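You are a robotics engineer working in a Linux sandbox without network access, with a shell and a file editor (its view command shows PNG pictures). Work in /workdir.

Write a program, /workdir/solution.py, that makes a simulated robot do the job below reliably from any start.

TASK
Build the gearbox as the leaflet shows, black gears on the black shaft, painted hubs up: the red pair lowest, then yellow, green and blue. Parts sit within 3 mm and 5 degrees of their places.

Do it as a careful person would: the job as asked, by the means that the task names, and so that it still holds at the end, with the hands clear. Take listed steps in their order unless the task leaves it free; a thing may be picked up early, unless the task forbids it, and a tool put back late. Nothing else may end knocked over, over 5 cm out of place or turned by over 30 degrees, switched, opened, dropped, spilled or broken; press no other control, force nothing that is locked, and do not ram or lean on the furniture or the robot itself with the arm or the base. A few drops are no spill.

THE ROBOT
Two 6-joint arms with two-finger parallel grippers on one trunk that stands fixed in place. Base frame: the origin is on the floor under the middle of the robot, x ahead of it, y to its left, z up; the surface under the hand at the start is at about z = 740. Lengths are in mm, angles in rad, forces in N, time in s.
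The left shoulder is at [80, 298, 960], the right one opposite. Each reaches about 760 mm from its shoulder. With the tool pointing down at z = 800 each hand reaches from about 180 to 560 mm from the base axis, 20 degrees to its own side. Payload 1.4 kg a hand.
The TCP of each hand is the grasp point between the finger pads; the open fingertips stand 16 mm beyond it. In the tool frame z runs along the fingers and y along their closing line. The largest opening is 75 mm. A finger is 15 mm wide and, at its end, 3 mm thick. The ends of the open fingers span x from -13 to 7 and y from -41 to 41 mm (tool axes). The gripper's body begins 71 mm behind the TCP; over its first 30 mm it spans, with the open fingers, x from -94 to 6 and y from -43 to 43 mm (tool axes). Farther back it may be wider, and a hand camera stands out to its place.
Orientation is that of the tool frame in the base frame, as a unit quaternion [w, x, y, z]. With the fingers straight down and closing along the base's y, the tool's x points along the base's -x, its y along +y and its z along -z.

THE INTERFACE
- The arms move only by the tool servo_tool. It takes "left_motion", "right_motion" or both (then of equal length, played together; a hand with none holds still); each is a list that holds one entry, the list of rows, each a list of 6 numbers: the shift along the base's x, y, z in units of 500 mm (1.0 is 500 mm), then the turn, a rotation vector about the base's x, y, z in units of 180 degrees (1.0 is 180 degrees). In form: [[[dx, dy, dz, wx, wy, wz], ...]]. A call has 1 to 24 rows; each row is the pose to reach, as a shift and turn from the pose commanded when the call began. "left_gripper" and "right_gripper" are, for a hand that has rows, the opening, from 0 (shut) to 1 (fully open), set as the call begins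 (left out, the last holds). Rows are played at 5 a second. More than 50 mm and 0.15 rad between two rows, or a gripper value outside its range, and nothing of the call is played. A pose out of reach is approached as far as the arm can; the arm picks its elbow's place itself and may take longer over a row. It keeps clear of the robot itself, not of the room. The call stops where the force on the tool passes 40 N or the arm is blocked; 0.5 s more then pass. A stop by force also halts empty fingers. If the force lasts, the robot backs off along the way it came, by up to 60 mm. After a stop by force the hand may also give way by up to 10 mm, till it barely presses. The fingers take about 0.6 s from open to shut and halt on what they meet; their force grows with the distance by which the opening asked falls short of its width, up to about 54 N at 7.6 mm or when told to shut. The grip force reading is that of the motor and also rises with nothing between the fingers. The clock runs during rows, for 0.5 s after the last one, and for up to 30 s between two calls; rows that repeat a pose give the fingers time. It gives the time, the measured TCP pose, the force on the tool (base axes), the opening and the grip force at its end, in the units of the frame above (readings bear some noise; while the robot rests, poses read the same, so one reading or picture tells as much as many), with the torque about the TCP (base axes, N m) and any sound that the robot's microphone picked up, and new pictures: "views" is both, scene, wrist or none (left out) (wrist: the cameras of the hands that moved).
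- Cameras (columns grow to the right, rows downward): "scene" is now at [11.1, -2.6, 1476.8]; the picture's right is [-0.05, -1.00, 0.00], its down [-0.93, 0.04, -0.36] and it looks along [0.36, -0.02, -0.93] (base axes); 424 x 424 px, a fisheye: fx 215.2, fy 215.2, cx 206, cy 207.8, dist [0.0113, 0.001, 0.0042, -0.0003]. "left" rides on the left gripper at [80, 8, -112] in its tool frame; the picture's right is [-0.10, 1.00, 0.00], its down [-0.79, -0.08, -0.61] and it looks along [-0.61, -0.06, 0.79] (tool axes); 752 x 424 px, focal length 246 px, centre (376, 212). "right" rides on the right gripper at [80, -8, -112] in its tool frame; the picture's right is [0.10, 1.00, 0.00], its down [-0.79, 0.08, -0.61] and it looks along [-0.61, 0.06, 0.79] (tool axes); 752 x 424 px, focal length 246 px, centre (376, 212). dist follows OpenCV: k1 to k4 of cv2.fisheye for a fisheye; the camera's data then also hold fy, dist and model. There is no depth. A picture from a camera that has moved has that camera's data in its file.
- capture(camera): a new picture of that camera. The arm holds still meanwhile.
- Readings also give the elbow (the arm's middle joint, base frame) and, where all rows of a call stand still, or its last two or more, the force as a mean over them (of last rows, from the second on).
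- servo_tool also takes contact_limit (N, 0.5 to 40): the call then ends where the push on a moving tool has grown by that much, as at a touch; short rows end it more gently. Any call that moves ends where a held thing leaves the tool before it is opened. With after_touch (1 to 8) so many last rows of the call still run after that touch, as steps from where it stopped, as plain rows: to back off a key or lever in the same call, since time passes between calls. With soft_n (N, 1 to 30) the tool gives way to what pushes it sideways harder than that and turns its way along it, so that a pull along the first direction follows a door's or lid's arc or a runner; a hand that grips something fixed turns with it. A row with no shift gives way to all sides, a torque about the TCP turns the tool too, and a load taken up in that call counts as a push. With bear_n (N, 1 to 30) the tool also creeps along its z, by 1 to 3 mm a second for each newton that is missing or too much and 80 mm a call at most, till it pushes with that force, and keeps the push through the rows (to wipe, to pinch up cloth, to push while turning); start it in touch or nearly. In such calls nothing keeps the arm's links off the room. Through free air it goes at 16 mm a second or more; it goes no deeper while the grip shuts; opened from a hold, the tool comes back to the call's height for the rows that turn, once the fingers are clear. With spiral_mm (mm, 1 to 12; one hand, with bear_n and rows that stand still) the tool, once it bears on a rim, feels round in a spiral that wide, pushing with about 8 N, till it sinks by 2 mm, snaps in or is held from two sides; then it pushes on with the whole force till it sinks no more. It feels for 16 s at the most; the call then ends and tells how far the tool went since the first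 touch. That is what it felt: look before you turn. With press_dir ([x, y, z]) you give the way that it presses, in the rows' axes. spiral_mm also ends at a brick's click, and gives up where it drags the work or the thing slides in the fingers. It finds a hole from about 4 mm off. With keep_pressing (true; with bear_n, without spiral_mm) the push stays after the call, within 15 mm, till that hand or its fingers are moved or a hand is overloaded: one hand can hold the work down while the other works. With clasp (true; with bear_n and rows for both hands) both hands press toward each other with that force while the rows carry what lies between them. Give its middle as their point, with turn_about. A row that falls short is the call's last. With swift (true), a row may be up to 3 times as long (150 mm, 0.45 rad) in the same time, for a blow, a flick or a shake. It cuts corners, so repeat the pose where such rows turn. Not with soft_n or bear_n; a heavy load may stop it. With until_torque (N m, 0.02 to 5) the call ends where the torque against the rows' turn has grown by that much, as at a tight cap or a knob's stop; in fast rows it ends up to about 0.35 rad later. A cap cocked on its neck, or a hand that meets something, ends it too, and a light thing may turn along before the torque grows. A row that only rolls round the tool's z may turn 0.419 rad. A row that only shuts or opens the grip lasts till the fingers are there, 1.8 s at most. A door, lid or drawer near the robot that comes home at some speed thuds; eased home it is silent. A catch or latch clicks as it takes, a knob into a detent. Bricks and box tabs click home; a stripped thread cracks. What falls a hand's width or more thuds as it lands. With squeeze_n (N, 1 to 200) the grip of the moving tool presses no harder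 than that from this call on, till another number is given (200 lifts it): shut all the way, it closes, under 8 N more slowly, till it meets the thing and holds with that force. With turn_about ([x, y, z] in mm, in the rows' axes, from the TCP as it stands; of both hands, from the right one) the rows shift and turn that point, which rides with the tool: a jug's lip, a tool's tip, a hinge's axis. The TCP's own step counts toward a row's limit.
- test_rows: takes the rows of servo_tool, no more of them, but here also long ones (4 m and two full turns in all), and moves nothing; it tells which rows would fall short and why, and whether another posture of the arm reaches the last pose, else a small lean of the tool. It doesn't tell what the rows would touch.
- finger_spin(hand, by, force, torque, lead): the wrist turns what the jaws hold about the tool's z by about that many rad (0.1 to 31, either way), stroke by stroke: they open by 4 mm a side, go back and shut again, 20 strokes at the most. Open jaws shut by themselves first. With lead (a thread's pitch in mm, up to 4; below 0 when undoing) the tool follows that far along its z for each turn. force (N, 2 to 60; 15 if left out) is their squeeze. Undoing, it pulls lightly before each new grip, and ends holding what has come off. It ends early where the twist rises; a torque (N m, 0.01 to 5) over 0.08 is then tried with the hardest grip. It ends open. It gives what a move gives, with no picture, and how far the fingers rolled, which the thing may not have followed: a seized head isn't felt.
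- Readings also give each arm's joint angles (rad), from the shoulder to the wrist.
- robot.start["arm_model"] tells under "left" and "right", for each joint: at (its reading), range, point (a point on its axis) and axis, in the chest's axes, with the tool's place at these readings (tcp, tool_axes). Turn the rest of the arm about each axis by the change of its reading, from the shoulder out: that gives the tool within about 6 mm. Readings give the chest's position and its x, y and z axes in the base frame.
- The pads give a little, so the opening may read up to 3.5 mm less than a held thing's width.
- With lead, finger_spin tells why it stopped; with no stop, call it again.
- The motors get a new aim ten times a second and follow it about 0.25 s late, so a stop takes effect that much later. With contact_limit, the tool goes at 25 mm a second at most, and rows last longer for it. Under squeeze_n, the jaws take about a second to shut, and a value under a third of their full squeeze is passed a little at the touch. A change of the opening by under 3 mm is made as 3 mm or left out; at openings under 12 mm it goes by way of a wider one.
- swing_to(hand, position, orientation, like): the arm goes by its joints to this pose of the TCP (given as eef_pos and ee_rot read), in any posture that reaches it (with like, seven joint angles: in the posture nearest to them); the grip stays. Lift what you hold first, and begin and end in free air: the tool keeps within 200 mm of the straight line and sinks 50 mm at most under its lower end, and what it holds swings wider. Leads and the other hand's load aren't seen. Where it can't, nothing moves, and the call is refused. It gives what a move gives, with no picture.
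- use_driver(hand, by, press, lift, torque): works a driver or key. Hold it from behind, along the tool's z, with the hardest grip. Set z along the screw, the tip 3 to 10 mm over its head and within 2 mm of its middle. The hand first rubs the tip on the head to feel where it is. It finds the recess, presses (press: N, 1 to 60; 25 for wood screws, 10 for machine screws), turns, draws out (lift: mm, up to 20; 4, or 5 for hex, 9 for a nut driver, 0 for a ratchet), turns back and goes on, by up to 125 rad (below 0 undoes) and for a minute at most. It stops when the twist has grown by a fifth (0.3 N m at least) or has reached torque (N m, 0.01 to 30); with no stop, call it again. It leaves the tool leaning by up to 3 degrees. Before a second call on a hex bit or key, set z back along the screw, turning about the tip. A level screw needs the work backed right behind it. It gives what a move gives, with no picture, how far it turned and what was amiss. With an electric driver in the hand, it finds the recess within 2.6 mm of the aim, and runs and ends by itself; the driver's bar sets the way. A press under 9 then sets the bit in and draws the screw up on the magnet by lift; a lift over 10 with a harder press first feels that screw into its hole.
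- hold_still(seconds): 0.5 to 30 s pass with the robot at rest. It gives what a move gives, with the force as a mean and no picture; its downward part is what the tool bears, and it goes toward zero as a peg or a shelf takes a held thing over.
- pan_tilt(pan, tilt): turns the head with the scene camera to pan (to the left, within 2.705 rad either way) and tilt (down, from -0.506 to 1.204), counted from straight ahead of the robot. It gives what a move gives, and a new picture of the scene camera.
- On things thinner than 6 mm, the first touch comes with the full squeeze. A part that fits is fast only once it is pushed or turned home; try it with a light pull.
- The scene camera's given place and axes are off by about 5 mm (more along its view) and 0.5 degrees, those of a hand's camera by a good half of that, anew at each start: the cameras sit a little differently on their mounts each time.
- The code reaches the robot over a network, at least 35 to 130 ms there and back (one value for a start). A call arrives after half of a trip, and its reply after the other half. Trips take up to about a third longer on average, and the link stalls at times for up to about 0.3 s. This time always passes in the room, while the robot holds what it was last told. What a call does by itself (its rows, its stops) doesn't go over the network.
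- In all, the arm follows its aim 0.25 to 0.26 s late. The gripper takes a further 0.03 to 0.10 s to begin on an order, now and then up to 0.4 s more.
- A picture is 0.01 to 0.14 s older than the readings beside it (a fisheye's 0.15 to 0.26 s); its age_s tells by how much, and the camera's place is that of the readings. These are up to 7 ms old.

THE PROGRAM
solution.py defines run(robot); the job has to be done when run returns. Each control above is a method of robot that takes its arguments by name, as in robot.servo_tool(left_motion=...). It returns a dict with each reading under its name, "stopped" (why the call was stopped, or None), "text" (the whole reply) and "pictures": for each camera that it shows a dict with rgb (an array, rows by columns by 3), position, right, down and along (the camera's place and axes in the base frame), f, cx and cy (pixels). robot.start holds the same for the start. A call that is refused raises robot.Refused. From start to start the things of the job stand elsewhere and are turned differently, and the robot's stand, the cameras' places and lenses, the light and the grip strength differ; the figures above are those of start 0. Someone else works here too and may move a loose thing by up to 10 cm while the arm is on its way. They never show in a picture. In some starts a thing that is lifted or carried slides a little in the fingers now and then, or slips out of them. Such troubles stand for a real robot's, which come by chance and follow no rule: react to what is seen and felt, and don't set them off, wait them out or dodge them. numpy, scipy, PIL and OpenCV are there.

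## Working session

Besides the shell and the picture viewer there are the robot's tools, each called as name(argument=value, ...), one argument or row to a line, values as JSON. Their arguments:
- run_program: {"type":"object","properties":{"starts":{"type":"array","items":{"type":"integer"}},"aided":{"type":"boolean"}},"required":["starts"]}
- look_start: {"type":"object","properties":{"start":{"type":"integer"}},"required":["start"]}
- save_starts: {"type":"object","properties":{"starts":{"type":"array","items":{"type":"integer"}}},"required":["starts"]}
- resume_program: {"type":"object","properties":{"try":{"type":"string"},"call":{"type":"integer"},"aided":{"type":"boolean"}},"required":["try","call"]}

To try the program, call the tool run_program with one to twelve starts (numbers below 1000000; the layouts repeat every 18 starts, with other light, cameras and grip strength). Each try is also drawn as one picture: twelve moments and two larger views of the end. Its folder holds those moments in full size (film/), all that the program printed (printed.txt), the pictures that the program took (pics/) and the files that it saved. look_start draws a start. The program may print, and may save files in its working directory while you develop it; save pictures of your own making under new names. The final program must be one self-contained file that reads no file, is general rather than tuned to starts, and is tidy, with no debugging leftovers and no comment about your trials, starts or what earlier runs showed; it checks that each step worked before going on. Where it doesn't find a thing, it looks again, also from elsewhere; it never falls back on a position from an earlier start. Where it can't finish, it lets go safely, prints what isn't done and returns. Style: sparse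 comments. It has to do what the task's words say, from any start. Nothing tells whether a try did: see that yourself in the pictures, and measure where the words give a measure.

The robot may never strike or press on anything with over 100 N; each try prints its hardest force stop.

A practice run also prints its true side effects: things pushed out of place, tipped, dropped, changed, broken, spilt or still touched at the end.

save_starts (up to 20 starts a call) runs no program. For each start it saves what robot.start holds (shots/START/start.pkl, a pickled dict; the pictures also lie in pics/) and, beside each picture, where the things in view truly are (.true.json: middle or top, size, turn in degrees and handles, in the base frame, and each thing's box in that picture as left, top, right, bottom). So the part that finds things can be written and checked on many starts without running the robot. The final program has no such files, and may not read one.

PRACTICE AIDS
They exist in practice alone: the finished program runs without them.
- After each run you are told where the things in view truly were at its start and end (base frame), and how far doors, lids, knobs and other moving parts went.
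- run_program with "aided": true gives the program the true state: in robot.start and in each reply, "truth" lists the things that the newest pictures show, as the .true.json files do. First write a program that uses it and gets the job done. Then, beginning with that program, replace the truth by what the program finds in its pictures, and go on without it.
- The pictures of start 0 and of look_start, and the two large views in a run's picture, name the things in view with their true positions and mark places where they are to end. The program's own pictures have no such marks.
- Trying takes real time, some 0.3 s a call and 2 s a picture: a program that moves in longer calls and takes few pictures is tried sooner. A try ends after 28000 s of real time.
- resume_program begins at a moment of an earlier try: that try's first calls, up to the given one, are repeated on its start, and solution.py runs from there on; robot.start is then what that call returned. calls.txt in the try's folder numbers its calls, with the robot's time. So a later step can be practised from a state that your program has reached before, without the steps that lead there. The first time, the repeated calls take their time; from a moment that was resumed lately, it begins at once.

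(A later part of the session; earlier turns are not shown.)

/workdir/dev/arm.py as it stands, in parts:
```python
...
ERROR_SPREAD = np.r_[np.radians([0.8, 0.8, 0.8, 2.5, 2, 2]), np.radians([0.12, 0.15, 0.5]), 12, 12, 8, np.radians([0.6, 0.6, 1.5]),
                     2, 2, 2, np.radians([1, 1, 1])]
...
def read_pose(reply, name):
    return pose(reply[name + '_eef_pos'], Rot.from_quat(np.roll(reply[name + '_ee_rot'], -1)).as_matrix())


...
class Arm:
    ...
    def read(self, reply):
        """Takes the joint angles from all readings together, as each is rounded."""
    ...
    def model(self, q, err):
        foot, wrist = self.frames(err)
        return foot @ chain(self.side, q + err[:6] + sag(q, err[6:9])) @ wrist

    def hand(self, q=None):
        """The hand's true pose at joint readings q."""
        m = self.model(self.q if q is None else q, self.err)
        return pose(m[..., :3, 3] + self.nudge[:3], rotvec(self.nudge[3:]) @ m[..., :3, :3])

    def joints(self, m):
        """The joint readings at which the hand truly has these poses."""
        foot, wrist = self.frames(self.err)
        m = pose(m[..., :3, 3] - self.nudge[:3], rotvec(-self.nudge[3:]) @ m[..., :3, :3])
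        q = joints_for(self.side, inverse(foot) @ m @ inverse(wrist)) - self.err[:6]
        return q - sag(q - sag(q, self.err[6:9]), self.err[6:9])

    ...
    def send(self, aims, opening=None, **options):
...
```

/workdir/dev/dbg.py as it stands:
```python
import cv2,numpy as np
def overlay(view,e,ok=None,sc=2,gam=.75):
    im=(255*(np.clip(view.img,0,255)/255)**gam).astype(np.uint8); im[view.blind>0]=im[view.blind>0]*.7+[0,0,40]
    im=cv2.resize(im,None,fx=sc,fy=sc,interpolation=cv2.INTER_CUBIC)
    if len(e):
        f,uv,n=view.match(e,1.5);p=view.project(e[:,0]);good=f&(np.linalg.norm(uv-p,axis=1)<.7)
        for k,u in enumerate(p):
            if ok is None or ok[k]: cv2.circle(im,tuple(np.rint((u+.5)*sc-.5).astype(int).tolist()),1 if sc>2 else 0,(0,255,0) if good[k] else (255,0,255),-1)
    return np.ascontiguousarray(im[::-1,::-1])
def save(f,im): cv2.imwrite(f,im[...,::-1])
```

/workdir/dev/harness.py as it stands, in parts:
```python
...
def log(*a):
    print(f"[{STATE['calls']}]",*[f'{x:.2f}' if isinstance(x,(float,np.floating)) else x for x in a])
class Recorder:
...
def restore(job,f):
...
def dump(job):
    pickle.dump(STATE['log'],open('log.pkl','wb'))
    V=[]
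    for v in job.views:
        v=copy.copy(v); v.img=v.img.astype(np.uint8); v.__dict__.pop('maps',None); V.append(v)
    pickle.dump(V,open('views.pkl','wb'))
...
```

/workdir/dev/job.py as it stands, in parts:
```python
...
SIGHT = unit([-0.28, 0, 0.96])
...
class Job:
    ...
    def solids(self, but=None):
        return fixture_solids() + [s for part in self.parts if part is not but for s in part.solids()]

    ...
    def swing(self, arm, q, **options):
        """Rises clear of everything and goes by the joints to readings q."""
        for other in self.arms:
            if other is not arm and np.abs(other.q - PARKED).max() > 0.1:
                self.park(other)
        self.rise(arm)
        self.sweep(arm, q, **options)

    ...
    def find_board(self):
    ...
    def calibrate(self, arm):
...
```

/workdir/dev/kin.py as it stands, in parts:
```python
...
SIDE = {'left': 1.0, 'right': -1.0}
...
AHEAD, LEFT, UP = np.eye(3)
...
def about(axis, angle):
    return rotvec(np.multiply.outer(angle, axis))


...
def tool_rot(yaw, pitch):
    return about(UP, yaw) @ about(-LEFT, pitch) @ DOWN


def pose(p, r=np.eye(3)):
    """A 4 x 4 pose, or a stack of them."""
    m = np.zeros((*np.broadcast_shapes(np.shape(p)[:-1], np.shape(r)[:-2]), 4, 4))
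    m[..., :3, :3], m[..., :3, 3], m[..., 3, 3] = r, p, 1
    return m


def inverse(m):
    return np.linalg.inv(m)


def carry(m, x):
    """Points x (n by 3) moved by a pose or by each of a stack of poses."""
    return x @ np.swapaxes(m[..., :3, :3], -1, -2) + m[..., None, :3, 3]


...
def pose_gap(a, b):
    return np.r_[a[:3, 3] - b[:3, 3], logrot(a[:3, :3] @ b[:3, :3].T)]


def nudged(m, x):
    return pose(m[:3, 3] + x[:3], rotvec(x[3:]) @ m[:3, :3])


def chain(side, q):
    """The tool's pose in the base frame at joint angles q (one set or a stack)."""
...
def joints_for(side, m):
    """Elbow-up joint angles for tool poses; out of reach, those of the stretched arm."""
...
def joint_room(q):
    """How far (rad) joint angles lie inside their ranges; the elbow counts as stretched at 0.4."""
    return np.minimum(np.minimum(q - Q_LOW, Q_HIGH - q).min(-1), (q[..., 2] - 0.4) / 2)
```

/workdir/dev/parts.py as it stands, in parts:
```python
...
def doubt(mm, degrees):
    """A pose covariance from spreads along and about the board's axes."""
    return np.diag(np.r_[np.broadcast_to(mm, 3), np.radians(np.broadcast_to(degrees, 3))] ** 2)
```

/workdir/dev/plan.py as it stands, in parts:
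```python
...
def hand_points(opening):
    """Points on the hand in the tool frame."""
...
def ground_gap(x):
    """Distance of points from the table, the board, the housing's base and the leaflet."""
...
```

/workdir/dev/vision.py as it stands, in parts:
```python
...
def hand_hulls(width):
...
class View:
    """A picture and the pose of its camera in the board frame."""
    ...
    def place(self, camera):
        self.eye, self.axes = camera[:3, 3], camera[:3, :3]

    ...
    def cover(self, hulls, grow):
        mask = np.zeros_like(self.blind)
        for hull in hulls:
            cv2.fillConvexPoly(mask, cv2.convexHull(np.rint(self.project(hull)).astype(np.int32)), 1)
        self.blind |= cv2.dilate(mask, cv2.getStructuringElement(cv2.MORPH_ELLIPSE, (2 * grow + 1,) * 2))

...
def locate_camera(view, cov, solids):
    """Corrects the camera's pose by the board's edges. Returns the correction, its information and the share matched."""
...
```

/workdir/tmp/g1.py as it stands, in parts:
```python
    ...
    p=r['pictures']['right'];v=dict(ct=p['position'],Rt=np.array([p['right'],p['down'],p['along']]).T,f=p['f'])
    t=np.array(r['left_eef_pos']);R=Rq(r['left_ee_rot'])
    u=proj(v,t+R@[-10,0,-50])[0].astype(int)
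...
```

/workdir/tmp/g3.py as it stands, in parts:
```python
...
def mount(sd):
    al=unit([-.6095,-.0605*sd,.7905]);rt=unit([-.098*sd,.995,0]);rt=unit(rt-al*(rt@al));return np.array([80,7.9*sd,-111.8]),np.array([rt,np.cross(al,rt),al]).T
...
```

```bash
cd /workdir; cat > tmp/t3.py <<'E'
import sys,pickle; sys.path.insert(0,'/workdir/dev')
from harness import *
from job import *
from dbg import *
L=pickle.load(open('runs/009_start0/log.pkl','rb'))
class R: start=L[0][2]
job=Job(R);restore(job,'runs/009_start0/cp_17.pkl');a=job.arms[0];ims=[]
for i in (19,27,36,37,39,40):
    r=L[i][2];a.read(r);raw=np.delete(r['left_joint angles'],2)
    print(i,np.degrees(raw),np.degrees(a.q-raw),pose_gap(read_pose(r,'left'),chain(1,raw))[:3],r['left_force'],r['left_elbow'],r['chest position'])
    if 'left' in r.get('pictures',{}) and i in(27,37,39):
        g=a.model(a.q,a.err)@a.mount
        v=View(r['pictures']['left'],a.mount);v.cover(hand_hulls(a.width),2);v.place(g)
        for _ in range(3): x,info,sh=locate_camera(v,doubt(8,2),job.solids());print('   ',sh,pose_gap(pose(v.eye,v.axes),g)*[1,1,1,57.3,57.3,57.3])
print(L[37][1]);print(L[37][2]['text'][-600:])
E
python3 tmp/t3.py
```

```text
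19 [  0.57  17.07 124.62  30.08  88.92   1.09] [ 0.03 -0.02  0.01 -0.01 -0.05  0.04] [ 0.05 -0.37  0.07] [-0.2, 0.2, -0.3] [157.0, 299.1, 1212.0] [-0.1, -0.1, 960.1]
27 [ 28.02  67.38  33.29  72.82  84.91 -41.08] [ 0.02 -0.   -0.03 -0.04 -0.04 -0.01] [ 0.21 -0.41  0.16] [-0.6, 0.1, -1.1] [292.9, 176.0, 1061.9] [-0.1, -0.1, 960.1]
    0.6969026548672567 [-2.15  5.06  0.16 -0.15  0.16  0.24]
    0.7035398230088495 [-2.15  5.06  0.16 -0.15  0.16  0.23]
    0.6969026548672567 [-2.15  5.06  0.17 -0.15  0.16  0.23]
36 [ 28.07  68.58  37.01  68.53  86.29 -40.91] [ 0.03  0.06  0.01 -0.02  0.03  0.  ] [-0.17 -0.15 -0.57] [1.3, -0.8, 7.7] [294.0, 174.9, 1056.1] [-0.2, -0.1, 960.1]
37 [ 28.02  70.19  23.72  75.92  86.17 -40.91] [-0.    0.05  0.01 -0.05  0.07 -0.03] [ 0.17  0.22 -0.52] [-1.1, 1.5, -0.9] [296.9, 174.0, 1048.9] [-0.1, -0.1, 960.1]
    0.8095238095238095 [-9.    7.13 -9.81  0.47  1.69  0.06]
    0.8009049773755657 [-9.74  7.32 -9.13  0.53  1.36 -0.04]
    0.7963800904977375 [-9.78  7.33 -9.18  0.53  1.34 -0.05]
39 [48.41 45.61 58.38 75.   88.18 -1.09] [ 0.01  0.02 -0.   -0.01  0.08 -0.01] [ 0.12  0.04 -0.19] [1.6, -2.1, 0.0] [199.1, 144.2, 1145.2] [-0.1, -0.1, 960.1]
    0.8685897435897436 [ 3.74 -1.25  5.15 -1.62 -1.36 -0.05]
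    0.8685897435897436 [ 3.75 -1.19  5.19 -1.64 -1.35 -0.06]
    0.8701923076923077 [ 3.75 -1.17  5.2  -1.64 -1.35 -0.06]
40 [48.41 48.87 72.08 57.41 88.29 -0.8 ] [ 0.02  0.07 -0.    0.01 -0.01 -0.01] [-0.23 -0.04 -0.49] [-1.2, 0.8, 0.1] [205.1, 136.1, 1132.9] [-0.1, -0.1, 960.1]
{'left_motion': [[[-0.010153766618250756, 0.007855439304399312, 0.023797692542045296, 0.004914963281036732, 0.004906760992283016, 0.00020513398873264296], [-0.010828602762623632, 0.008215604394647046, 0.03954024974458389, 0.004916613548586241, 0.004909850595438963, 0.00020512284691858224], [-0.011801079261191717, 0.008734622364847637, 0.06202809040275383, 0.00491973240021079, 0.004915689657241782, 0.0002051017899169395], [-0.014209186533138109, 0.010019847200770557, 0.07775629086460845, 0.005971657914345766, 0.0068851046583533, 0.00019799870948153798], [-0.01466023456581354, 0.010260574904449782, 0.09125802847072487, 0.005975993071159914, 0.006893221012037114, 0.00019796943248349196], [-0.013841813049210032, 0.012821129608398877, 0.09798472939032944, 0.005969367653805888, 0.006905633110253438, 0.0010340629617211314], [-0.013841813049210032, 0.012821129608398877, 0.09798472939032944, 0.005969367653805888, 0.006905633110253438, 0.0010340629617211314], [-0.013841813049210032, 0.012821129608398877, 0.09798472939032944, 0.005969367653805888, 0.006905633110253438, 0.0010340629617211314]]], 'views': 'wrist'}
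 0.0, 0.414, 1.325, 1.504, -0.714]
left_elbow: [296.9, 174.0, 1048.9]
right_eef_pos: [263.6, -424.8, 975.9]
right_ee_rot: [-0.027, 0.269, 0.963, 0.01]
right_force: [0.6, -0.6, -0.3]
right_mean force: [0.2, -0.02, 0.17]
right_moment: [-0.02, 0.0, -0.01]
right_gripper_width: 75.0
right_finger_force: 0.1
right_joint angles: [-0.553, 0.094, 0.0, 1.756, 1.351, 1.566, -0.007]
right_elbow: [98.1, -323.1, 1223.0]
left joints allow a turn about the tool's z of: [1.222, 0.0]
chest position: [-0.1, -0.1, 960.1]
chest axes: [[1.0, 0.0, 0.0], [0.0, 1.0, 0.0], [0.0, 0.0, 1.0]]
head pan, tilt: [0.002, 1.002]
```

```bash
cd /workdir; cat > tmp/t3.py <<'E'
import sys,pickle; sys.path.insert(0,'/workdir/dev')
from harness import *
from job import *
L=pickle.load(open('runs/009_start0/log.pkl','rb'))
class R: start=L[0][2]
job=Job(R);restore(job,'runs/009_start0/cp_17.pkl');a=job.arms[0]
print(a.err/ERROR_SPREAD, a.nudge)
cmd=read_pose(L[0][2],'left')
for i in range(1,41):
    n,kw,r=L[i]
    if 'left_motion' in kw:
        cmd=nudged(cmd,np.array(kw['left_motion'][0][-1])*np.repeat([500,np.pi],3));a.read(r)
        if i>22: print(i,cmd[:3,3],r['left_eef_pos'],a.hand()[:3,3],'aim-q',np.degrees(joints_for(1,cmd)-a.q),len(kw['left_motion'][0]),round(r['clock']-L[i-1][2]['clock'],1))
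E
python3 tmp/t3.py
```

```text
[-0.01  0.37 -0.29  1.47  0.6  -0.06  0.7   0.32  1.59  1.2  -0.05 -0.17 -0.07 -1.59 -0.21 -0.29 -0.25 -0.58  0.1   0.35  0.13] [-0.56  0.28  0.17  0.   -0.   -0.  ]
23 [348.5  292.79 777.46] [346.8, 294.0, 776.8] [-172.54  235.5    21.07] aim-q [ 0.05 -0.03 -0.18 -0.05 -0.2   0.42] 6 2.1
24 [345.79 292.81 802.86] [346.3, 294.1, 801.4] [-173.48  235.65   45.83] aim-q [ 0.09 -0.08 -0.28  0.64 -0.19  0.43] 6 1.8
25 [346.14 292.85 906.05] [348.1, 293.8, 904.3] [-173.41  235.43  148.85] aim-q [ 0.02 -0.21 -0.15  0.72 -0.2   0.4 ] 6 1.9
26 [499.44  82.32 905.2 ] [507.7, 79.4, 902.6] [-13.26  27.11 144.73] aim-q [ 0.11  1.44 -3.4   4.34 -0.23 -0.61] 12 3.1
27 [519.03  72.47 830.5 ] [517.1, 72.4, 830.9] [-3.21 20.33 73.29] aim-q [-0.15  0.46 -0.84  0.19 -0.22 -0.48] 5 1.6
28 [521.93  75.22 814.  ] [521.6, 73.1, 814.5] [ 1.46 21.06 56.9 ] aim-q [-0.07 -0.42  0.97 -0.5   0.41 -0.26] 4 1.5
29 [522.27  74.29 810.82] [522.5, 72.2, 812.2] [ 2.31 20.18 54.58] aim-q [-0.02  0.27 -0.18  0.31  0.48 -0.27] 3 1.3
30 [521.7   76.47 809.5 ] [523.1, 73.7, 810.5] [ 2.92 21.65 52.97] aim-q [-0.08 -0.23  0.73  0.03  0.34 -0.14] 3 1.4
31 [521.46  74.04 813.02] [522.6, 72.4, 813.4] [ 2.48 20.36 55.85] aim-q [ 0.   -0.59  1.28 -0.44  0.28 -0.15] 3 1.2
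32 [520.2   74.71 808.75] [520.3, 74.1, 809.6] [ 0.25 22.06 52.17] aim-q [ 0.02  0.81 -1.39  0.97  0.19 -0.17] 3 1.2
33 [518.53  75.01 810.38] [520.3, 73.8, 811.3] [ 0.24 21.79 53.9 ] aim-q [ 0.05 -0.16  0.56  0.07  0.19 -0.16] 3 1.3
34 [520.67  72.8  805.91] [518.7, 76.9, 809.0] [-1.31 24.78 51.66] aim-q [ 0.01 -0.21  1.05 -1.88 -0.72  0.83] 5 1.6
35 [519.25  72.12 798.91] [517.4, 75.8, 807.5] [-2.48 23.68 50.24] aim-q [ 0.    0.07  1.75 -2.68 -0.67  0.64] 5 1.7
36 [519.25  72.12 798.91] [517.9, 75.9, 803.8] [-2.09 23.87 46.48] aim-q [-0.01  0.45  0.16 -1.19 -0.88  0.33] 4 1.6
37 [512.33  78.53 847.9 ] [533.6, 68.3, 848.2] [12.77 16.22 89.7 ] aim-q [-0.06 -0.82  1.71  4.45 -0.44  0.36] 8 2.3
38 [505.67  80.17 904.67] [532.7, 67.3, 900.0] [ 11.2   15.23 140.6 ] aim-q [ 0.03 -2.58  3.59  4.93 -0.32  0.42] 2 6.7
39 [337.62 -17.95 904.51] [336.3, -17.9, 902.5] [-179.44  -66.75  145.8 ] aim-q [-0.02 -0.27 -0.06 -0.1   0.46  0.64] 10 2.6
40 [338.44 -19.89 814.69] [337.1, -19.1, 817.2] [-177.74  -67.42   60.31] aim-q [ 0.05  0.25  0.09 -0.64  0.43  0.48] 5 1.8
```

```bash
cd /workdir; cat > solution.py <<'E'
import sys,traceback; sys.path.insert(0,'/workdir/dev')
from harness import *
from job import *
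def run(robot):
    L=pickle.load(open('/workdir/runs/009_start0/log.pkl','rb'))
    class R: start=L[0][2]
    job=Job(R);restore(job,'/workdir/runs/009_start0/cp_17.pkl');a=job.arms[0];a.robot=Recorder(robot)
    cmd=read_pose(L[0][2],'left')
    for n,kw,r in L[1:38]:
        if 'left_motion' in kw: cmd=nudged(cmd,np.array(kw['left_motion'][0][-1])*np.repeat([500,np.pi],3))
    a.aim=joints_for(1,cmd)
    def show():
        r=a.reply;g=a.model(a.q,a.err)@a.mount
        v=View(r['pictures']['left'],a.mount);v.cover(hand_hulls(a.width),2);v.place(g)
        for _ in range(2): x,info,sh=locate_camera(v,doubt(8,2),job.solids())
        log(np.degrees(a.q),np.degrees(a.aim-a.q),r['left_force'],r['left_moment'],sh,pose_gap(pose(v.eye,v.axes),g)*[1,1,1,57.3,57.3,57.3])
    for k in range(2):
        a.send([a.aim]*3,views='wrist');show()
    for dq in ([0,0,0,-3,0,0],[0,0,0,-3,0,0],[0,0,0,-3,0,0],[0,-5,10,-5,0,0],[0,0,0,4,0,0],[0,0,0,4,0,0],[0,0,0,4,0,0],[0,0,0,0,0,20]):
        q=a.aim+np.radians(dq);a.send(list(np.linspace(a.aim,q,5)[1:])+[q]*3,views='wrist');show()
E
```

```text
(no output)
```

resume_program(
  try="009_start0",
  call=37,
)

```text
start 0: the program ran to its end; ended at 111 s after 10 calls; force stops 0; side effects: none; picture: runs/010_start0/film.png
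truly, at the start (base frame, mm): ball bearing middle [348.0, 295.0, 759.0], turned 147.0 degrees; main shaft middle [624.0, 210.0, 804.0], turned -90.0 degrees; thrust washer middle [624.0, 285.0, 763.0], turned -90.0 degrees; dowel pin middle [506.0, 290.0, 765.0], turned 117.0 degrees; ball bearing middle [348.0, -16.0, 759.0], turned -30.0 degrees; output shaft middle [624.0, -90.0, 801.0], turned -90.0 degrees; thrust washer middle [624.0, -165.0, 763.0], turned -90.0 degrees; dowel pin middle [656.0, -164.0, 765.0], turned -122.0 degrees; smallest black gear middle [457.0, 327.0, 760.0], turned -16.0 degrees; largest silver gear middle [457.0, -227.0, 760.0], turned 23.0 degrees; small black gear middle [589.0, 381.0, 760.0], turned 66.0 degrees; large silver gear middle [570.0, -304.0, 760.0], turned 147.0 degrees; large black gear middle [353.0, 234.0, 760.0], turned -56.0 degrees; small silver gear middle [554.0, -109.0, 760.0], turned -110.0 degrees; largest black gear middle [377.0, 127.0, 760.0], turned -127.0 degrees; smallest silver gear middle [400.0, -94.0, 760.0], turned -107.0 degrees
truly, at the end (base frame, mm): ball bearing middle [517.0, 84.0, 789.0], turned 75.0 degrees; main shaft middle [624.0, 210.0, 804.0], turned -90.0 degrees; thrust washer middle [624.0, 285.0, 763.0], turned -90.0 degrees; ball bearing middle [348.0, -16.0, 759.0], turned -30.0 degrees; output shaft middle [624.0, -90.0, 801.0], turned -90.0 degrees; thrust washer middle [624.0, -165.0, 763.0], turned -90.0 degrees; dowel pin middle [656.0, -164.0, 765.0], turned -122.0 degrees; largest silver gear middle [457.0, -227.0, 760.0], turned 23.0 degrees; large silver gear middle [570.0, -304.0, 760.0], turned 147.0 degrees; large black gear middle [353.0, 234.0, 760.0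], turned -56.0 degrees; small silver gear middle [554.0, -109.0, 760.0], turned -110.0 degrees; largest black gear middle [377.0, 127.0, 760.0], turned -127.0 degrees; smallest silver gear middle [400.0, -94.0, 760.0], turned -107.0 degrees; shift drum middle [380.0, -203.0, 799.0], turned -87.0 degrees; end plate middle [459.0, 411.0, 770.0], turned 0.0 degrees; gearbox case middle [533.0, 60.0, 799.0], turned -90.0 degrees
[18] [ 27.98  70.24  23.39  75.87  86.16 -40.93] [-0.03 -0.81  2.05  4.45 -0.36  0.36] [-1.7, 2.4, -0.2] [-0.08, -0.19, -0.01] 0.79 [-8.01  6.24 -2.88 -0.35 -0.52 -0.07]
[19] [ 27.99  70.24  23.39  75.86  86.16 -40.93] [-0.04 -0.82  2.05  4.46 -0.36  0.36] [-2.3, 0.3, -0.9] [-0.12, -0.21, -0.05] 0.80 [-7.97  6.28 -2.87 -0.34 -0.51 -0.06]
[20] [ 27.95  69.86  25.19  76.59  86.07 -40.86] [ 0.   -0.44  0.24  0.74 -0.27  0.29] [1.3, -1.2, -0.8] [0.0, -0.05, 0.0] 0.79 [-7.17  5.48 -2.91 -0.18 -0.02 -0.16]
[21] [ 27.93  69.77  25.38  74.9   86.09 -40.88] [ 0.02 -0.34  0.06 -0.58 -0.29  0.31] [3.6, -1.4, 0.0] [-0.01, -0.04, -0.02] 0.75 [-7.01  5.26 -2.77 -0.1   0.39 -0.03]
[22] [ 27.89  69.61  25.33  71.79  85.96 -40.89] [ 0.06 -0.18  0.11 -0.47 -0.15  0.31] [1.7, -1.0, 0.3] [0.01, 0.0, -0.01] 0.78 [-6.86  5.04 -2.75 -0.18  0.44  0.02]
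[23] [ 27.91  64.97  34.98  66.99  85.98 -40.89] [ 0.04 -0.55  0.45 -0.67 -0.17  0.31] [2.7, -2.0, -0.1] [0.06, 0.0, 0.03] 0.75 [-1.37  2.23 -2.07 -0.16  0.5   0.01]
[24] [ 27.96  64.48  35.28  70.    85.97 -40.89] [-0.01 -0.05  0.16  0.32 -0.16  0.31] [-0.1, 0.7, -0.1] [0.02, -0.03, -0.02] 0.82 [-1.79  2.69 -0.27 -0.15  0.08 -0.08]
[25] [ 27.93  64.09  36.31  73.42  85.97 -40.94] [ 0.02  0.34 -0.87  0.9  -0.17  0.36] [2.3, -1.2, 0.2] [-0.02, -0.02, -0.01] 0.83 [-1.65  2.52 -0.7  -0.23  0.21  0.01]
[26] [ 27.9   64.78  34.91  78.21  85.85 -40.9 ] [ 0.05 -0.36  0.53  0.11 -0.05  0.32] [0.9, -1.1, 0.0] [-0.01, -0.01, -0.02] 0.84 [-1.96  2.5  -0.31 -0.18  0.   -0.07]
[27] [ 27.98  64.61  35.74  78.44  85.92 -21.17] [-0.03 -0.19 -0.3  -0.12 -0.12  0.6 ] [2.5, -1.9, 0.7] [-0.01, -0.01, 0.01] 0.86 [-2.61  2.64 -0.82 -0.    0.21 -0.02]
```

```bash
cd /workdir; cat > solution.py <<'E'
import sys,traceback; sys.path.insert(0,'/workdir/dev')
from harness import *
from job import *
def run(robot):
    job=Job(Recorder(robot));rng=np.random.default_rng(1);data=[]
    try:
        job.find_board()
        for a in job.arms:
            job.calibrate(a);poses=[]
            while len(poses)<36:
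                r=tool_rot(rng.uniform(-1.8,1.8),np.radians(rng.uniform(-25,55)))
                tgt=np.array([rng.uniform(-90,40),rng.uniform(-110,110),20])
                h=pose(tgt-r@(rng.uniform(200,330)*SIGHT+a.mount[:3,3]),r);q=a.joints(h)
                x=carry(h,hand_points(75))
                want=[(25,45),(45,70),(70,150)][len(poses)%3]
                if joint_room(q)>0.02 and q[3]<1.25 and want[0]<np.degrees(q[2])<want[1] and x[:,2].min()>130 and ground_gap(x).min()>40: poses.append(q)
            while poses:
                q=poses.pop(int(np.argmin([np.abs(p-a.q).sum() for p in poses])))
                job.swing(a,q,views='wrist',rest=3)
                g=a.model(a.q,a.err)@a.mount;v=View(a.reply['pictures'][a.name],a.mount);v.cover(hand_hulls(a.width),2);v.place(g)
                for s in (doubt(10,2),doubt(4,.6),doubt(2,.3)): x,info,sh=locate_camera(v,s,job.solids())
                data.append(dict(arm=a.name,q=a.q.copy(),aim=a.aim.copy(),cam=pose(v.eye,v.axes),mount=a.mount,share=sh,info=info,board=a.board,moment=a.reply[a.name+'_moment']))
    except Exception: traceback.print_exc(file=sys.stdout)
    pickle.dump(data,open('data.pkl','wb')); print([round(float(d['share']),1) for d in data])
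E
```

```text
(no output)
```

run_program(
  starts=[0,10],
)

```text
start 0: the program ran to its end; ended at 220 s after 82 calls; force stops 0; side effects: none; picture: runs/011_start0/film.png
truly, at the start (base frame, mm): ball bearing middle [348.0, 295.0, 759.0], turned 147.0 degrees; main shaft middle [624.0, 210.0, 804.0], turned -90.0 degrees; thrust washer middle [624.0, 285.0, 763.0], turned -90.0 degrees; dowel pin middle [506.0, 290.0, 765.0], turned 117.0 degrees; ball bearing middle [348.0, -16.0, 759.0], turned -30.0 degrees; output shaft middle [624.0, -90.0, 801.0], turned -90.0 degrees; thrust washer middle [624.0, -165.0, 763.0], turned -90.0 degrees; dowel pin middle [656.0, -164.0, 765.0], turned -122.0 degrees; smallest black gear middle [457.0, 327.0, 760.0], turned -16.0 degrees; largest silver gear middle [457.0, -227.0, 760.0], turned 23.0 degrees; small black gear middle [589.0, 381.0, 760.0], turned 66.0 degrees; large silver gear middle [570.0, -304.0, 760.0], turned 147.0 degrees; large black gear middle [353.0, 234.0, 760.0], turned -56.0 degrees; small silver gear middle [554.0, -109.0, 760.0], turned -110.0 degrees; largest black gear middle [377.0, 127.0, 760.0], turned -127.0 degrees; smallest silver gear middle [400.0, -94.0, 760.0], turned -107.0 degrees
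truly, at the end (base frame, mm): ball bearing middle [348.0, 295.0, 759.0], turned 147.0 degrees; main shaft middle [624.0, 210.0, 804.0], turned -90.0 degrees; thrust washer middle [624.0, 285.0, 763.0], turned -90.0 degrees; dowel pin middle [506.0, 290.0, 765.0], turned 117.0 degrees; ball bearing middle [348.0, -16.0, 759.0], turned -30.0 degrees; output shaft middle [624.0, -90.0, 801.0], turned -90.0 degrees; thrust washer middle [624.0, -165.0, 763.0], turned -90.0 degrees; dowel pin middle [656.0, -164.0, 765.0], turned -122.0 degrees; smallest black gear middle [457.0, 327.0, 760.0], turned -16.0 degrees; largest silver gear middle [457.0, -227.0, 760.0], turned 23.0 degrees; small black gear middle [589.0, 381.0, 760.0], turned 66.0 degrees; large silver gear middle [570.0, -304.0, 760.0], turned 147.0 degrees; large black gear middle [353.0, 234.0, 760.0], turned -56.0 degrees; small silver gear middle [554.0, -109.0, 760.0], turned -110.0 degrees; largest black gear middle [377.0, 127.0, 760.0], turned -127.0 degrees; smallest silver gear middle [400.0, -94.0, 760.0], turned -107.0 degrees
[6] mount 0.93 [  77.39    7.87 -111.55]
[6] view 0 left share 0.96 [3.75 5.7  0.63] [ 3.22  2.61 -0.32]
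[6] view 1 left share 0.90 [ 0.76 -0.16  1.3 ] [0.17 0.38 0.09]
[46] mount 0.95 [  80.86   -6.58 -114.56]
[46] view 2 right share 0.93 [-4.81  7.85 -1.44] [-0.38 -1.25 -1.67]
[46] view 3 right share 0.89 [0.21 1.88 1.47] [-0.75  0.26 -0.16]
[0.9, 0.9, 0.9, 0.8, 0.9, 0.9, 0.9, 0.9, 0.9, 0.9, 0.9, 0.9, 0.9, 0.9, 0.9, 0.9, 0.9, 0.9, 0.9, 0.9, 0.9, 0.9, 0.9, 0.9, 0.9, 0.9, 0.9, 0.9, 1.0, 0.9, 0.9, 0.9, 0.8, 0.7, 0.9, 0.9, 0.9, 0.9, 0.8, 0.9, 0.8, 0.9, 0.8, 0.8, 0.9, 0.9, 0.9, 0.9, 0.9, 0.9, 0.9, 0.9, 0.9, 0.9, 0.9, 0.9, 0.9, 0.9, 0.9, 0.9, 0.9, 0.9, 0.9, 0.9, 0.9, 0.9, 0.9, 0.9, 0.9, 0.9, 0.9, 0.9]

start 10: the program ran to its end; ended at 248 s after 83 calls; force stops 0; side effects: none; picture: runs/011_start10/film.png
truly, at the start (base frame, mm): ball bearing middle [402.0, 126.0, 759.0], turned 80.0 degrees; main shaft middle [624.0, 10.0, 804.0], turned -90.0 degrees; ball bearing middle [343.0, -302.0, 759.0], turned 134.0 degrees; output shaft middle [624.0, -290.0, 801.0], turned -90.0 degrees; thrust washer middle [624.0, -365.0, 763.0], turned -90.0 degrees; dowel pin middle [552.0, -401.0, 765.0], turned -172.0 degrees; smallest black gear middle [343.0, 137.0, 760.0], turned -127.0 degrees; largest silver gear middle [549.0, -538.0, 760.0], turned 171.0 degrees; small black gear middle [331.0, 88.0, 755.0], turned -165.0 degrees; large silver gear middle [496.0, -314.0, 760.0], turned -141.0 degrees; large black gear middle [340.0, 36.0, 760.0], turned 178.0 degrees; small silver gear middle [527.0, -451.0, 760.0], turned -4.0 degrees; largest black gear middle [653.0, -55.0, 760.0], turned 91.0 degrees; smallest silver gear middle [386.0, -152.0, 760.0], turned 72.0 degrees; shift drum middle [467.0, -457.0, 799.0], turned 81.0 degrees; end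 plate middle [459.0, 211.0, 770.0], turned 0.0 degrees
truly, at the end (base frame, mm): ball bearing middle [402.0, 126.0, 759.0], turned 80.0 degrees; main shaft middle [624.0, 10.0, 804.0], turned -90.0 degrees; thrust washer middle [624.0, 85.0, 763.0], turned -90.0 degrees; dowel pin middle [615.0, 42.0, 765.0], turned -44.0 degrees; ball bearing middle [343.0, -302.0, 759.0], turned 134.0 degrees; output shaft middle [624.0, -290.0, 801.0], turned -90.0 degrees; thrust washer middle [624.0, -365.0, 763.0], turned -90.0 degrees; dowel pin middle [552.0, -401.0, 765.0], turned -172.0 degrees; smallest black gear middle [343.0, 137.0, 760.0], turned -127.0 degrees; largest silver gear middle [549.0, -538.0, 760.0], turned 171.0 degrees; small black gear middle [331.0, 88.0, 755.0], turned -165.0 degrees; large silver gear middle [496.0, -314.0, 760.0], turned -141.0 degrees; large black gear middle [340.0, 36.0, 760.0], turned 178.0 degrees; small silver gear middle [527.0, -451.0, 760.0], turned -4.0 degrees; largest black gear middle [653.0, -55.0, 760.0], turned 91.0 degrees; smallest silver gear middle [386.0, -152.0, 760.0], turned 72.0 degrees
[6] mount 0.87 [  82.06    7.4  -113.71]
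[6] view 0 left share 0.92 [ 4.47 21.08  0.37] [ 1.96  1.41 -1.59]
[6] view 1 left share 0.89 [-0.66  0.05  0.  ] [-0.18 -0.57  0.1 ]
[46] mount 0.95 [  80.33   -6.11 -112.03]
[46] view 2 right share 0.93 [8.42 5.71 3.25] [-4.91  5.58  2.66]
[46] view 3 right share 0.85 [-0.75 -0.21 -0.76] [ 0.09  0.35 -0.12]
[0.9, 0.9, 0.9, 0.9, 0.9, 0.9, 0.9, 0.8, 0.9, 0.9, 0.9, 0.9, 0.9, 0.9, 0.9, 0.9, 0.9, 0.9, 0.9, 0.8, 0.9, 0.9, 0.9, 0.9, 0.9, 0.8, 0.9, 0.9, 0.8, 0.9, 0.9, 0.9, 0.9, 0.9, 0.9, 0.8, 0.8, 0.8, 0.8, 0.8, 0.9, 0.9, 0.8, 0.8, 0.9, 0.9, 0.9, 0.9, 0.8, 0.8, 0.9, 0.8, 0.8, 0.9, 0.9, 0.9, 0.9, 0.8, 0.8, 0.9, 0.9, 0.7, 0.9, 0.8, 0.9, 0.8, 0.9, 0.9, 0.9, 0.9, 0.8, 0.9]
```

```bash
cd /workdir; cat > tmp/id1.py <<'E'
import sys,pickle; sys.path.insert(0,'/workdir/dev')
from harness import *
from job import *
SETS=[]
for run,hy in(('011_start0',60),('011_start10',-140)):
    D=pickle.load(open(f'runs/{run}/data.pkl','rb'))
    for h in SIDE:
        d=[x for x in D if x['arm']==h];B=pose([519,hy,754])
        SETS.append(dict(name=run+h,side=SIDE[h],q=np.array([x['q'] for x in d]),hand=np.array([B@x['cam']@inverse(x['mount']) for x in d]),aim=np.array([x['aim'] for x in d])))
if __name__=='__main__':
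  for S in (SETS[0],SETS[3]):
    print(S['name'])
    for k in np.argsort(S['q'][:,2])[::1]:
        q=S['q'][k];m=chain(S['side'],q);g=pose_gap(S['hand'][k],m);R=about(UP,S['side']*q[0])
        print(np.degrees(q).round().astype(int),'dp(rad,lat,z)',(R@g[:3]).round(1),'dr',np.degrees(R@g[3:]).round(1),'dq',np.degrees(joints_for(S['side'],S['hand'][k])-q).round(1))
E
python3 tmp/id1.py
```

```text
011_start0left
[35 53 38 70 92 11] dp(rad,lat,z) [-7.1  8.  -8.4] dr [ 1.5  4.1 -0.3] dq [-0.4  5.2 -8.4  7.2  1.2 -1.1]
[ 50  54  39  70 120  66] dp(rad,lat,z) [-7.7  8.8 -8.9] dr [ 1.6  4.3 -0.3] dq [-0.5  4.1 -6.1  5.5  1.4 -1.4]
[35 54 39 68 96 27] dp(rad,lat,z) [-6.9  6.9 -8.4] dr [ 1.5  4.  -0.4] dq [-0.3  4.8 -7.7  6.7  1.2 -1.1]
[ 38  53  40  65 101  33] dp(rad,lat,z) [ -7.3   6.8 -10.2] dr [ 1.5  4.2 -0.4] dq [-0.3  4.6 -6.9  6.3  1.2 -1.2]
[41 53 41 71 89  4] dp(rad,lat,z) [-7.5  8.9 -6.7] dr [ 1.7  4.1 -0.3] dq [-0.4  4.6 -7.3  6.8  1.5 -1.1]
[26 50 42 71 91 11] dp(rad,lat,z) [-5.7  6.4 -7.5] dr [ 1.6  3.9 -0.2] dq [-0.2  4.9 -7.6  6.6  1.5 -0.8]
[22 53 42 68 93 20] dp(rad,lat,z) [-5.6  4.1 -6. ] dr [ 1.6  3.7 -0.4] dq [ 0.1  4.9 -8.2  7.   1.4 -0.7]
[ 42  52  43  66 106  48] dp(rad,lat,z) [ -7.5   8.5 -10.2] dr [ 1.5  4.3 -0.3] dq [-0.5  4.2 -6.1  5.8  1.3 -1.2]
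[ 45  52  43  70 119  69] dp(rad,lat,z) [-6.8  7.3 -7.6] dr [ 1.5  4.2 -0.5] dq [-0.4  3.9 -5.9  5.5  1.3 -1.3]
[ 42  48  44  68 109  52] dp(rad,lat,z) [ -6.8   6.5 -10.1] dr [ 1.6  4.3 -0.4] dq [-0.2  4.  -5.6  5.5  1.3 -1.1]
[23 48 45 72 94 21] dp(rad,lat,z) [-5.3  3.8 -6.9] dr [ 1.4  3.9 -0.4] dq [ 0.   4.7 -7.3  6.4  1.2 -0.7]
[ 47  46  46  70 104  46] dp(rad,lat,z) [ -7.6   8.1 -10.2] dr [ 1.7  4.4 -0.3] dq [-0.4  3.7 -4.8  5.2  1.5 -1.2]
[36 48 51 67 89  3] dp(rad,lat,z) [-6.  10.2 -5.4] dr [ 1.7  3.9 -0.1] dq [-0.6  3.9 -5.9  5.9  1.6 -1.1]
[41 42 55 59 95 19] dp(rad,lat,z) [-6.4  7.5 -8.9] dr [ 1.7  4.2 -0.2] dq [-0.3  3.5 -4.8  5.3  1.4 -1.1]
[41 43 59 55 89  2] dp(rad,lat,z) [-6.6 10.1 -8.7] dr [ 1.6  4.1 -0.1] dq [-0.6  3.3 -4.6  5.4  1.3 -1.2]
[ 38  38  60  68  78 -43] dp(rad,lat,z) [-5.9  8.  -6.6] dr [ 1.9  4.  -0.4] dq [-0.3  3.3 -4.4  5.3  1.7 -1.1]
[ 13  42  62  65  75 -58] dp(rad,lat,z) [-2.8  4.  -4.1] dr [ 1.5  3.8 -0.3] dq [ 0.1  4.1 -6.5  6.3  1.5 -0.5]
[13 45 63 67 71 93] dp(rad,lat,z) [-1.7  4.3 -5.4] dr [ 1.4  3.7 -0.2] dq [-0.1  3.8 -6.2  6.2  1.4 -0.4]
[ 27  36  64  64  81 -28] dp(rad,lat,z) [-4.7  7.5 -5.6] dr [ 1.7  3.9 -0.1] dq [-0.3  3.4 -4.7  5.3  1.6 -0.8]
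[ 42  39  64  63 118  70] dp(rad,lat,z) [-6.3  9.3 -8. ] dr [ 1.5  4.2 -0.3] dq [-0.6  2.9 -3.3  4.   1.3 -1.4]
[ 46  40  67  48 117  50] dp(rad,lat,z) [-6.6 10.6 -9.8] dr [1.6 4.2 0.1] dq [-0.7  2.7 -3.   3.8  1.2 -1.4]
[  6  40  67  70  62 -89] dp(rad,lat,z) [-1.7  1.6 -4.8] dr [ 1.4  3.6 -0.5] dq [ 0.3  3.9 -5.9  5.6  1.4 -0.2]
[ 19  36  69  56  74 -41] dp(rad,lat,z) [-3.2  4.6 -6.9] dr [ 1.6  3.9 -0.2] dq [ 0.   3.7 -5.2  5.6  1.5 -0.7]
[ 33  39  69  47  78 -25] dp(rad,lat,z) [-5.4  7.3 -8.3] dr [ 1.8  4.  -0.1] dq [-0.3  3.1 -4.4  5.4  1.5 -1. ]
[24 31 71 58 94 19] dp(rad,lat,z) [-4.2  4.7 -5.8] dr [ 1.5  3.8 -0.3] dq [-0.   3.  -4.   4.7  1.3 -0.8]
[ 28  30  77  52  79 -25] dp(rad,lat,z) [-4.4  8.6 -7.6] dr [ 1.7  4.  -0. ] dq [-0.5  3.2 -3.9  4.9  1.5 -1. ]
[ 33  32  77  52  81 -25] dp(rad,lat,z) [-5.2  8.7 -6.6] dr [ 1.6  3.9 -0.2] dq [-0.5  2.9 -3.6  4.8  1.3 -1.1]
[27 33 78 55 88 -2] dp(rad,lat,z) [-4.4  8.1 -3.7] dr [ 1.7  3.8 -0.1] dq [-0.4  2.9 -3.9  4.8  1.5 -0.8]
[ 35  31  81  66 116  94] dp(rad,lat,z) [-4.7  9.  -5. ] dr [ 1.3  3.9 -0.3] dq [-0.7  2.8 -3.2  3.8  1.4 -1.1]
[ 37  20  85  64 105  63] dp(rad,lat,z) [-5.7  9.4 -6. ] dr [ 1.6  4.  -0.1] dq [-0.7  2.5 -2.4  3.5  1.4 -1.1]
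[ 14  21  88  57  77 -45] dp(rad,lat,z) [-3.   3.1 -4.4] dr [ 1.4  3.7 -0.4] dq [ 0.2  3.  -3.5  4.3  1.3 -0.6]
[ 10  19 102  28  68 -34] dp(rad,lat,z) [-1.8  2.7 -9. ] dr [ 1.4  3.7 -0.1] dq [ 0.2  2.9 -3.4  4.5  1.3 -0.7]
[ 12  12 112  24  68 -32] dp(rad,lat,z) [-1.5  5.2 -9.6] dr [1.4 3.7 0.2] dq [-0.2  2.9 -3.   4.1  1.3 -0.7]
[ 27   5 117  24  99  17] dp(rad,lat,z) [-3.6  6.  -9. ] dr [ 1.4  3.8 -0.3] dq [-0.4  2.6 -2.1  3.2  0.8 -1.3]
[ 21 -14 131  28  86  -3] dp(rad,lat,z) [-2.7  6.5 -9.7] dr [1.3 3.6 0.2] dq [-0.6  2.9 -1.4  2.2  0.8 -1.1]
[ 32  -2 134   0  93   6] dp(rad,lat,z) [ -2.6   7.8 -13.4] dr [1.4 3.9 0.1] dq [-0.8  2.8 -1.8  2.7  0.5 -1.5]
011_start10right
[31 53 40 64 94 22] dp(rad,lat,z) [-12.5 -11.3 -15.7] dr [-2.7  7.3  2.4] dq [ -0.4  10.8 -18.3  14.4   1.7  -3.6]
[ 33  54  41  71 113  74] dp(rad,lat,z) [-12.3 -10.8 -13.4] dr [-2.1  7.9  2.5] dq [ -0.6  10.7 -18.2  13.9   1.4  -3.8]
[18 51 42 70 95 37] dp(rad,lat,z) [-10.7  -6.4 -12. ] dr [-2.2  7.   2.4] dq [  0.   10.7 -18.1  14.1   1.6  -2.8]
[24 52 42 67 88  0] dp(rad,lat,z) [-10.6 -10.2 -13. ] dr [-2.6  7.   2.3] dq [ -0.3  10.9 -18.3  14.5   1.9  -3.2]
[ 35  53  42  66 112  65] dp(rad,lat,z) [-12.4 -12.8 -15.1] dr [-2.2  8.   2.2] dq [ -0.8   9.6 -15.8  12.7   1.3  -3.8]
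[ 23  53  43  71 105  68] dp(rad,lat,z) [-11.8  -8.1 -12.9] dr [-2.   7.6  2.4] dq [ -0.3  10.9 -18.5  14.3   1.6  -3.1]
[31 52 43 68 95 37] dp(rad,lat,z) [-12.  -11.1 -13.6] dr [-2.3  7.4  2.7] dq [ -0.5   9.9 -16.1  13.3   1.6  -3.7]
[ 36  49  44  67 108  57] dp(rad,lat,z) [-11.3 -13.2 -15. ] dr [-2.4  7.9  2.3] dq [ -0.8   9.3 -15.1  12.4   1.4  -3.8]
[ 35  48  44  71 101  51] dp(rad,lat,z) [-11.5 -12.6 -14.7] dr [-2.4  7.7  2.5] dq [ -0.7   9.5 -15.1  12.5   1.6  -3.8]
[ 21  47  44  70  80 -27] dp(rad,lat,z) [ -7.9  -8.8 -11.6] dr [-2.8  6.6  2.3] dq [ -0.1  10.4 -17.4  14.1   2.1  -3. ]
[ 22  49  45  71  81 -35] dp(rad,lat,z) [ -7.8  -9.  -10.1] dr [-2.6  6.6  2.4] dq [ -0.2  10.4 -17.5  14.1   2.   -3. ]
[ 34  49  45  70 106  66] dp(rad,lat,z) [-11.2 -10.9 -13.8] dr [-2.3  7.8  2.6] dq [ -0.6   9.  -14.4  12.    1.6  -3.7]
[ 21  48  50  64  84 -19] dp(rad,lat,z) [ -7.3  -6.8 -11.7] dr [-2.5  6.8  2.8] dq [  0.1   9.1 -14.7  12.6   1.8  -3.2]
[ 20  40  52  68  85 -12] dp(rad,lat,z) [ -5.9  -6.  -12.5] dr [-2.5  6.7  2.7] dq [  0.2   8.4 -12.5  11.2   1.7  -3.2]
[12 50 52 72 67 91] dp(rad,lat,z) [ -5.4  -1.  -11.5] dr [-1.7  5.8  2.7] dq [  0.3   9.  -15.1  12.8   1.6  -2.6]
[ 22  38  61  71 106  81] dp(rad,lat,z) [-6.7 -5.5 -9.7] dr [-1.8  7.4  2.9] dq [ -0.1   7.3 -10.6   9.8   1.5  -3.3]
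[ 15  36  61  67  83 -25] dp(rad,lat,z) [-4.4 -4.2 -9.3] dr [-2.7  6.8  2.6] dq [  0.5   7.6 -10.8  10.3   2.1  -2.7]
[17 42 62 65 93 51] dp(rad,lat,z) [-6.2 -6.4 -8.1] dr [-2.1  6.9  2.6] dq [  0.    7.6 -11.6  10.7   1.8  -2.9]
[16 41 62 69 88 -4] dp(rad,lat,z) [-4.1 -6.2 -3.9] dr [-2.   6.6  2.8] dq [  0.1   7.6 -11.6  10.7   1.8  -2.8]
[24 42 62 51 84 -9] dp(rad,lat,z) [ -5.8  -8.3 -12.8] dr [-2.8  6.8  2.4] dq [ -0.1   7.4 -11.4  11.1   1.7  -3.3]
[ 34  38  65  64  84 -29] dp(rad,lat,z) [ -7.2 -13.6  -7.7] dr [-2.7  6.9  2.6] dq [-0.6  6.5 -9.2  9.9  2.2 -3.6]
[ 23  39  66  60  75 -54] dp(rad,lat,z) [ -4.6  -9.8 -11.1] dr [-2.6  6.5  2.4] dq [ -0.3   7.2 -10.5  10.6   2.   -3.2]
[23 38 67 53 94 23] dp(rad,lat,z) [ -6.4  -7.9 -13.3] dr [-2.5  7.2  2.6] dq [-0.1  6.9 -9.6  9.7  1.5 -3.4]
[32 36 68 67 98 82] dp(rad,lat,z) [ -8.9 -10.2 -11.6] dr [-2.1  7.3  2.9] dq [-0.6  6.4 -8.6  9.   1.7 -3.7]
[-4 40 74 63 65 83] dp(rad,lat,z) [-2.4  5.2 -7.6] dr [-1.8  5.5  2.6] dq [ 1.2  6.3 -9.8  9.6  1.7 -1.5]
[  5  30  76  59  79 -40] dp(rad,lat,z) [-2.6 -0.5 -8.6] dr [-2.4  6.4  2.6] dq [ 0.8  6.5 -8.9  9.1  1.9 -2.3]
[29 28 76 50 90  8] dp(rad,lat,z) [ -5.9 -11.  -15. ] dr [-2.9  7.3  2.2] dq [-0.4  6.2 -7.6  8.6  1.7 -3.5]
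[23 20 86 59 97 47] dp(rad,lat,z) [-6.  -9.4 -9.2] dr [-2.1  7.1  2.5] dq [-0.5  5.7 -6.5  7.5  1.5 -3.4]
[18 17 89 52 95 27] dp(rad,lat,z) [ -4.1  -5.3 -11.4] dr [-2.3  7.1  2.6] dq [ 0.1  5.8 -6.4  7.3  1.4 -3.1]
[ 43  23  90  41 118  56] dp(rad,lat,z) [ -8.5 -16.1 -15.5] dr [-2.6  8.2  1.8] dq [-1.4  4.8 -5.   6.2  1.2 -4.6]
[ 15  20  97  37  69 -37] dp(rad,lat,z) [ -1.3  -7.3 -15.3] dr [-2.9  6.2  1.9] dq [ 0.   6.  -6.9  8.2  1.9 -3. ]
[ 24  18 100  35  78 -23] dp(rad,lat,z) [ -3.1  -9.9 -14.7] dr [-2.9  6.6  2.2] dq [-0.4  5.7 -6.3  7.8  1.7 -3.6]
[  9  12 105  30  71 -27] dp(rad,lat,z) [ -0.5  -3.5 -17.2] dr [-2.9  6.2  1.6] dq [ 0.5  5.8 -6.   7.2  2.  -2.5]
[ 19   5 118  21 107  31] dp(rad,lat,z) [ -2.4  -8.5 -17.5] dr [-2.6  7.5  1.7] dq [-0.5  5.6 -4.8  5.7  1.  -3.5]
[ 19   1 123  22  85  -2] dp(rad,lat,z) [ -1.9  -9.  -17.4] dr [-2.8  6.8  1.9] dq [-0.4  6.  -4.8  5.9  1.2 -3.4]
[ 41   1 125  28 120  58] dp(rad,lat,z) [ -8.  -17.3 -14.9] dr [-2.4  8.2  1.9] dq [-2.3  4.9 -3.1  3.5  0.7 -5.6]
```

```bash
cd /workdir; cat > tmp/id2.py <<'E'
from id1 import *
from scipy.optimize import least_squares
L=pickle.load(open('runs/009_start0/log.pkl','rb'))
for S in SETS:
    a=Arm(None,'left' if S['side']>0 else 'right',L[0][2])
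    def res(x,prior=True):
        M=a.model(S['q'],x*ERROR_SPREAD);r=np.array([pose_gap(h,m) for h,m in zip(S['hand'],M)])*np.repeat([1,57.3],3)
        return np.r_[(r/np.repeat([.5,.12],3)).ravel(),x] if prior else r
    x=least_squares(res,np.zeros(21)).x;r=res(x,False)
    print(S['name'],x,'\n rms',r.std(0),'max',abs(r).max(0))
    k=np.argsort(S['aim'][:,2])[:7]
    print(np.c_[np.degrees(S['aim'][k,1:4]),np.degrees(S['q'][k,1:4]),r[k]])
E
cd tmp; sed -i "s#'runs/#'/workdir/runs/#" id1.py id2.py; python3 id2.py
```

```text
011_start0left [-0.01  0.57 -0.37  1.67  0.43 -0.02  0.35 -1.18  0.51  1.23 -0.1  -0.38  0.62 -1.35 -0.31  0.12  0.03 -0.71 -0.02  0.12  0.  ] 
 rms [0.65 0.88 0.64 0.08 0.09 0.14] max [1.46 1.56 1.2  0.17 0.21 0.27]
[[53.14 37.5  69.87 53.09 37.87 70.01 -0.32  0.78 -0.61 -0.13  0.05 -0.04]
 [55.13 37.54 70.81 54.38 38.63 70.17  0.09 -0.55  0.67 -0.01 -0.01 -0.04]
 [53.16 40.14 67.02 53.5  39.41 67.76 -0.75 -0.12 -0.22 -0.17 -0.03 -0.18]
 [52.21 40.21 64.05 52.5  39.91 64.93 -0.95 -0.38 -0.74 -0.06  0.08 -0.23]
 [53.4  40.58 71.63 53.12 41.02 70.85 -0.19 -0.16  0.65 -0.05 -0.13 -0.06]
 [50.25 40.9  71.47 49.96 41.67 70.82 -0.23  0.96 -1.2   0.04 -0.11 -0.01]
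 [53.03 42.16 67.57 52.86 41.95 68.4  -1.36 -0.48 -0.02  0.   -0.21 -0.11]]
011_start0right [ 0.22  0.55  0.23 -0.31  0.85  0.76  0.16 -0.22  0.07 -0.2   0.17  0.37 -0.23 -1.18  0.21  0.02  0.08 -0.81 -0.09  0.33  0.35] 
 rms [0.67 0.81 0.56 0.07 0.09 0.13] max [1.33 1.85 1.09 0.19 0.26 0.27]
[[60.13 31.77 68.94 59.86 32.58 68.81  0.1   0.35 -0.6  -0.1   0.07 -0.01]
 [56.23 32.28 66.79 55.85 32.58 67.21 -1.08  0.78  0.31 -0.   -0.06  0.09]
 [59.64 32.57 66.91 59.83 32.02 67.5   0.31  0.17 -0.34  0.09  0.11 -0.06]
 [57.9  33.   67.61 57.52 33.17 68.01 -1.    0.68  0.95 -0.04 -0.07 -0.01]
 [57.22 35.08 68.67 57.29 34.58 68.49 -0.7   0.97  0.28 -0.02 -0.17  0.07]
 [55.26 37.77 58.42 55.85 36.79 59.7   0.85 -1.22 -0.59 -0.04  0.12 -0.04]
 [54.2  38.43 66.27 54.82 37.42 67.2   0.51 -0.31 -0.27  0.05  0.02 -0.04]]
011_start10left [-0.3   0.85  0.17  0.37 -0.67 -0.65  0.15  0.23  0.09  0.51  0.29  0.57  0.72 -1.29  0.13  0.21  0.08 -0.68 -0.09  0.33  0.3 ] 
 rms [0.79 0.78 0.65 0.07 0.08 0.16] max [1.63 1.46 1.06 0.19 0.16 0.39]
[[63.31 29.   57.58 63.48 28.48 58.1  -0.04  0.17  0.57  0.06 -0.07 -0.17]
 [60.34 30.75 64.27 58.61 34.88 62.36 -0.39  0.15 -0.99  0.04  0.12 -0.02]
 [54.89 34.28 69.21 53.69 36.94 67.45 -0.84 -0.96 -0.9   0.   -0.05 -0.13]
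 [57.02 36.47 55.51 58.08 34.1  57.41  1.17  1.46  0.4  -0.04 -0.02  0.15]
 [57.21 36.72 55.62 56.64 37.51 55.19  0.8   0.68  0.66  0.08 -0.01  0.18]
 [57.08 38.78 56.82 58.04 36.71 57.34  0.68  0.63  0.22 -0.   -0.07  0.2 ]
 [52.7  38.8  67.22 52.07 39.73 66.52 -1.09 -0.88  0.28  0.03  0.02 -0.19]]
011_start10right [ 0.04  0.7  -2.58  3.36  0.6  -0.92  0.38 -0.88  1.33  1.9   0.28 -1.36 -0.92 -0.96  0.46  0.3  -0.31  0.77  0.02  0.22 -0.34] 
 rms [0.94 1.12 0.69 0.12 0.09 0.14] max [1.82 2.36 1.48 0.26 0.22 0.27]
[[53.09 39.91 63.83 52.9  39.71 64.28 -1.52 -1.18 -0.33 -0.02 -0.22  0.06]
 [53.34 41.24 70.83 53.56 40.51 70.72 -0.89 -0.76  0.52  0.13  0.03  0.07]
 [53.64 41.28 71.77 53.41 42.64 71.28 -1.82 -1.21 -1.09  0.03  0.11 -0.2 ]
 [48.23 42.27 70.4  47.11 44.4  69.98 -0.23 -1.47  0.38 -0.16 -0.13 -0.14]
 [51.93 42.36 67.84 52.29 42.13 67.38 -1.47 -1.96 -1.4  -0.09 -0.1  -0.14]
 [50.97 42.45 70.32 51.11 41.84 70.44 -1.63 -0.73 -0.52  0.16 -0.21 -0.15]
 [51.94 42.78 68.17 51.99 43.4  68.43 -1.03 -0.5  -1.    0.03  0.03  0.18]]
```

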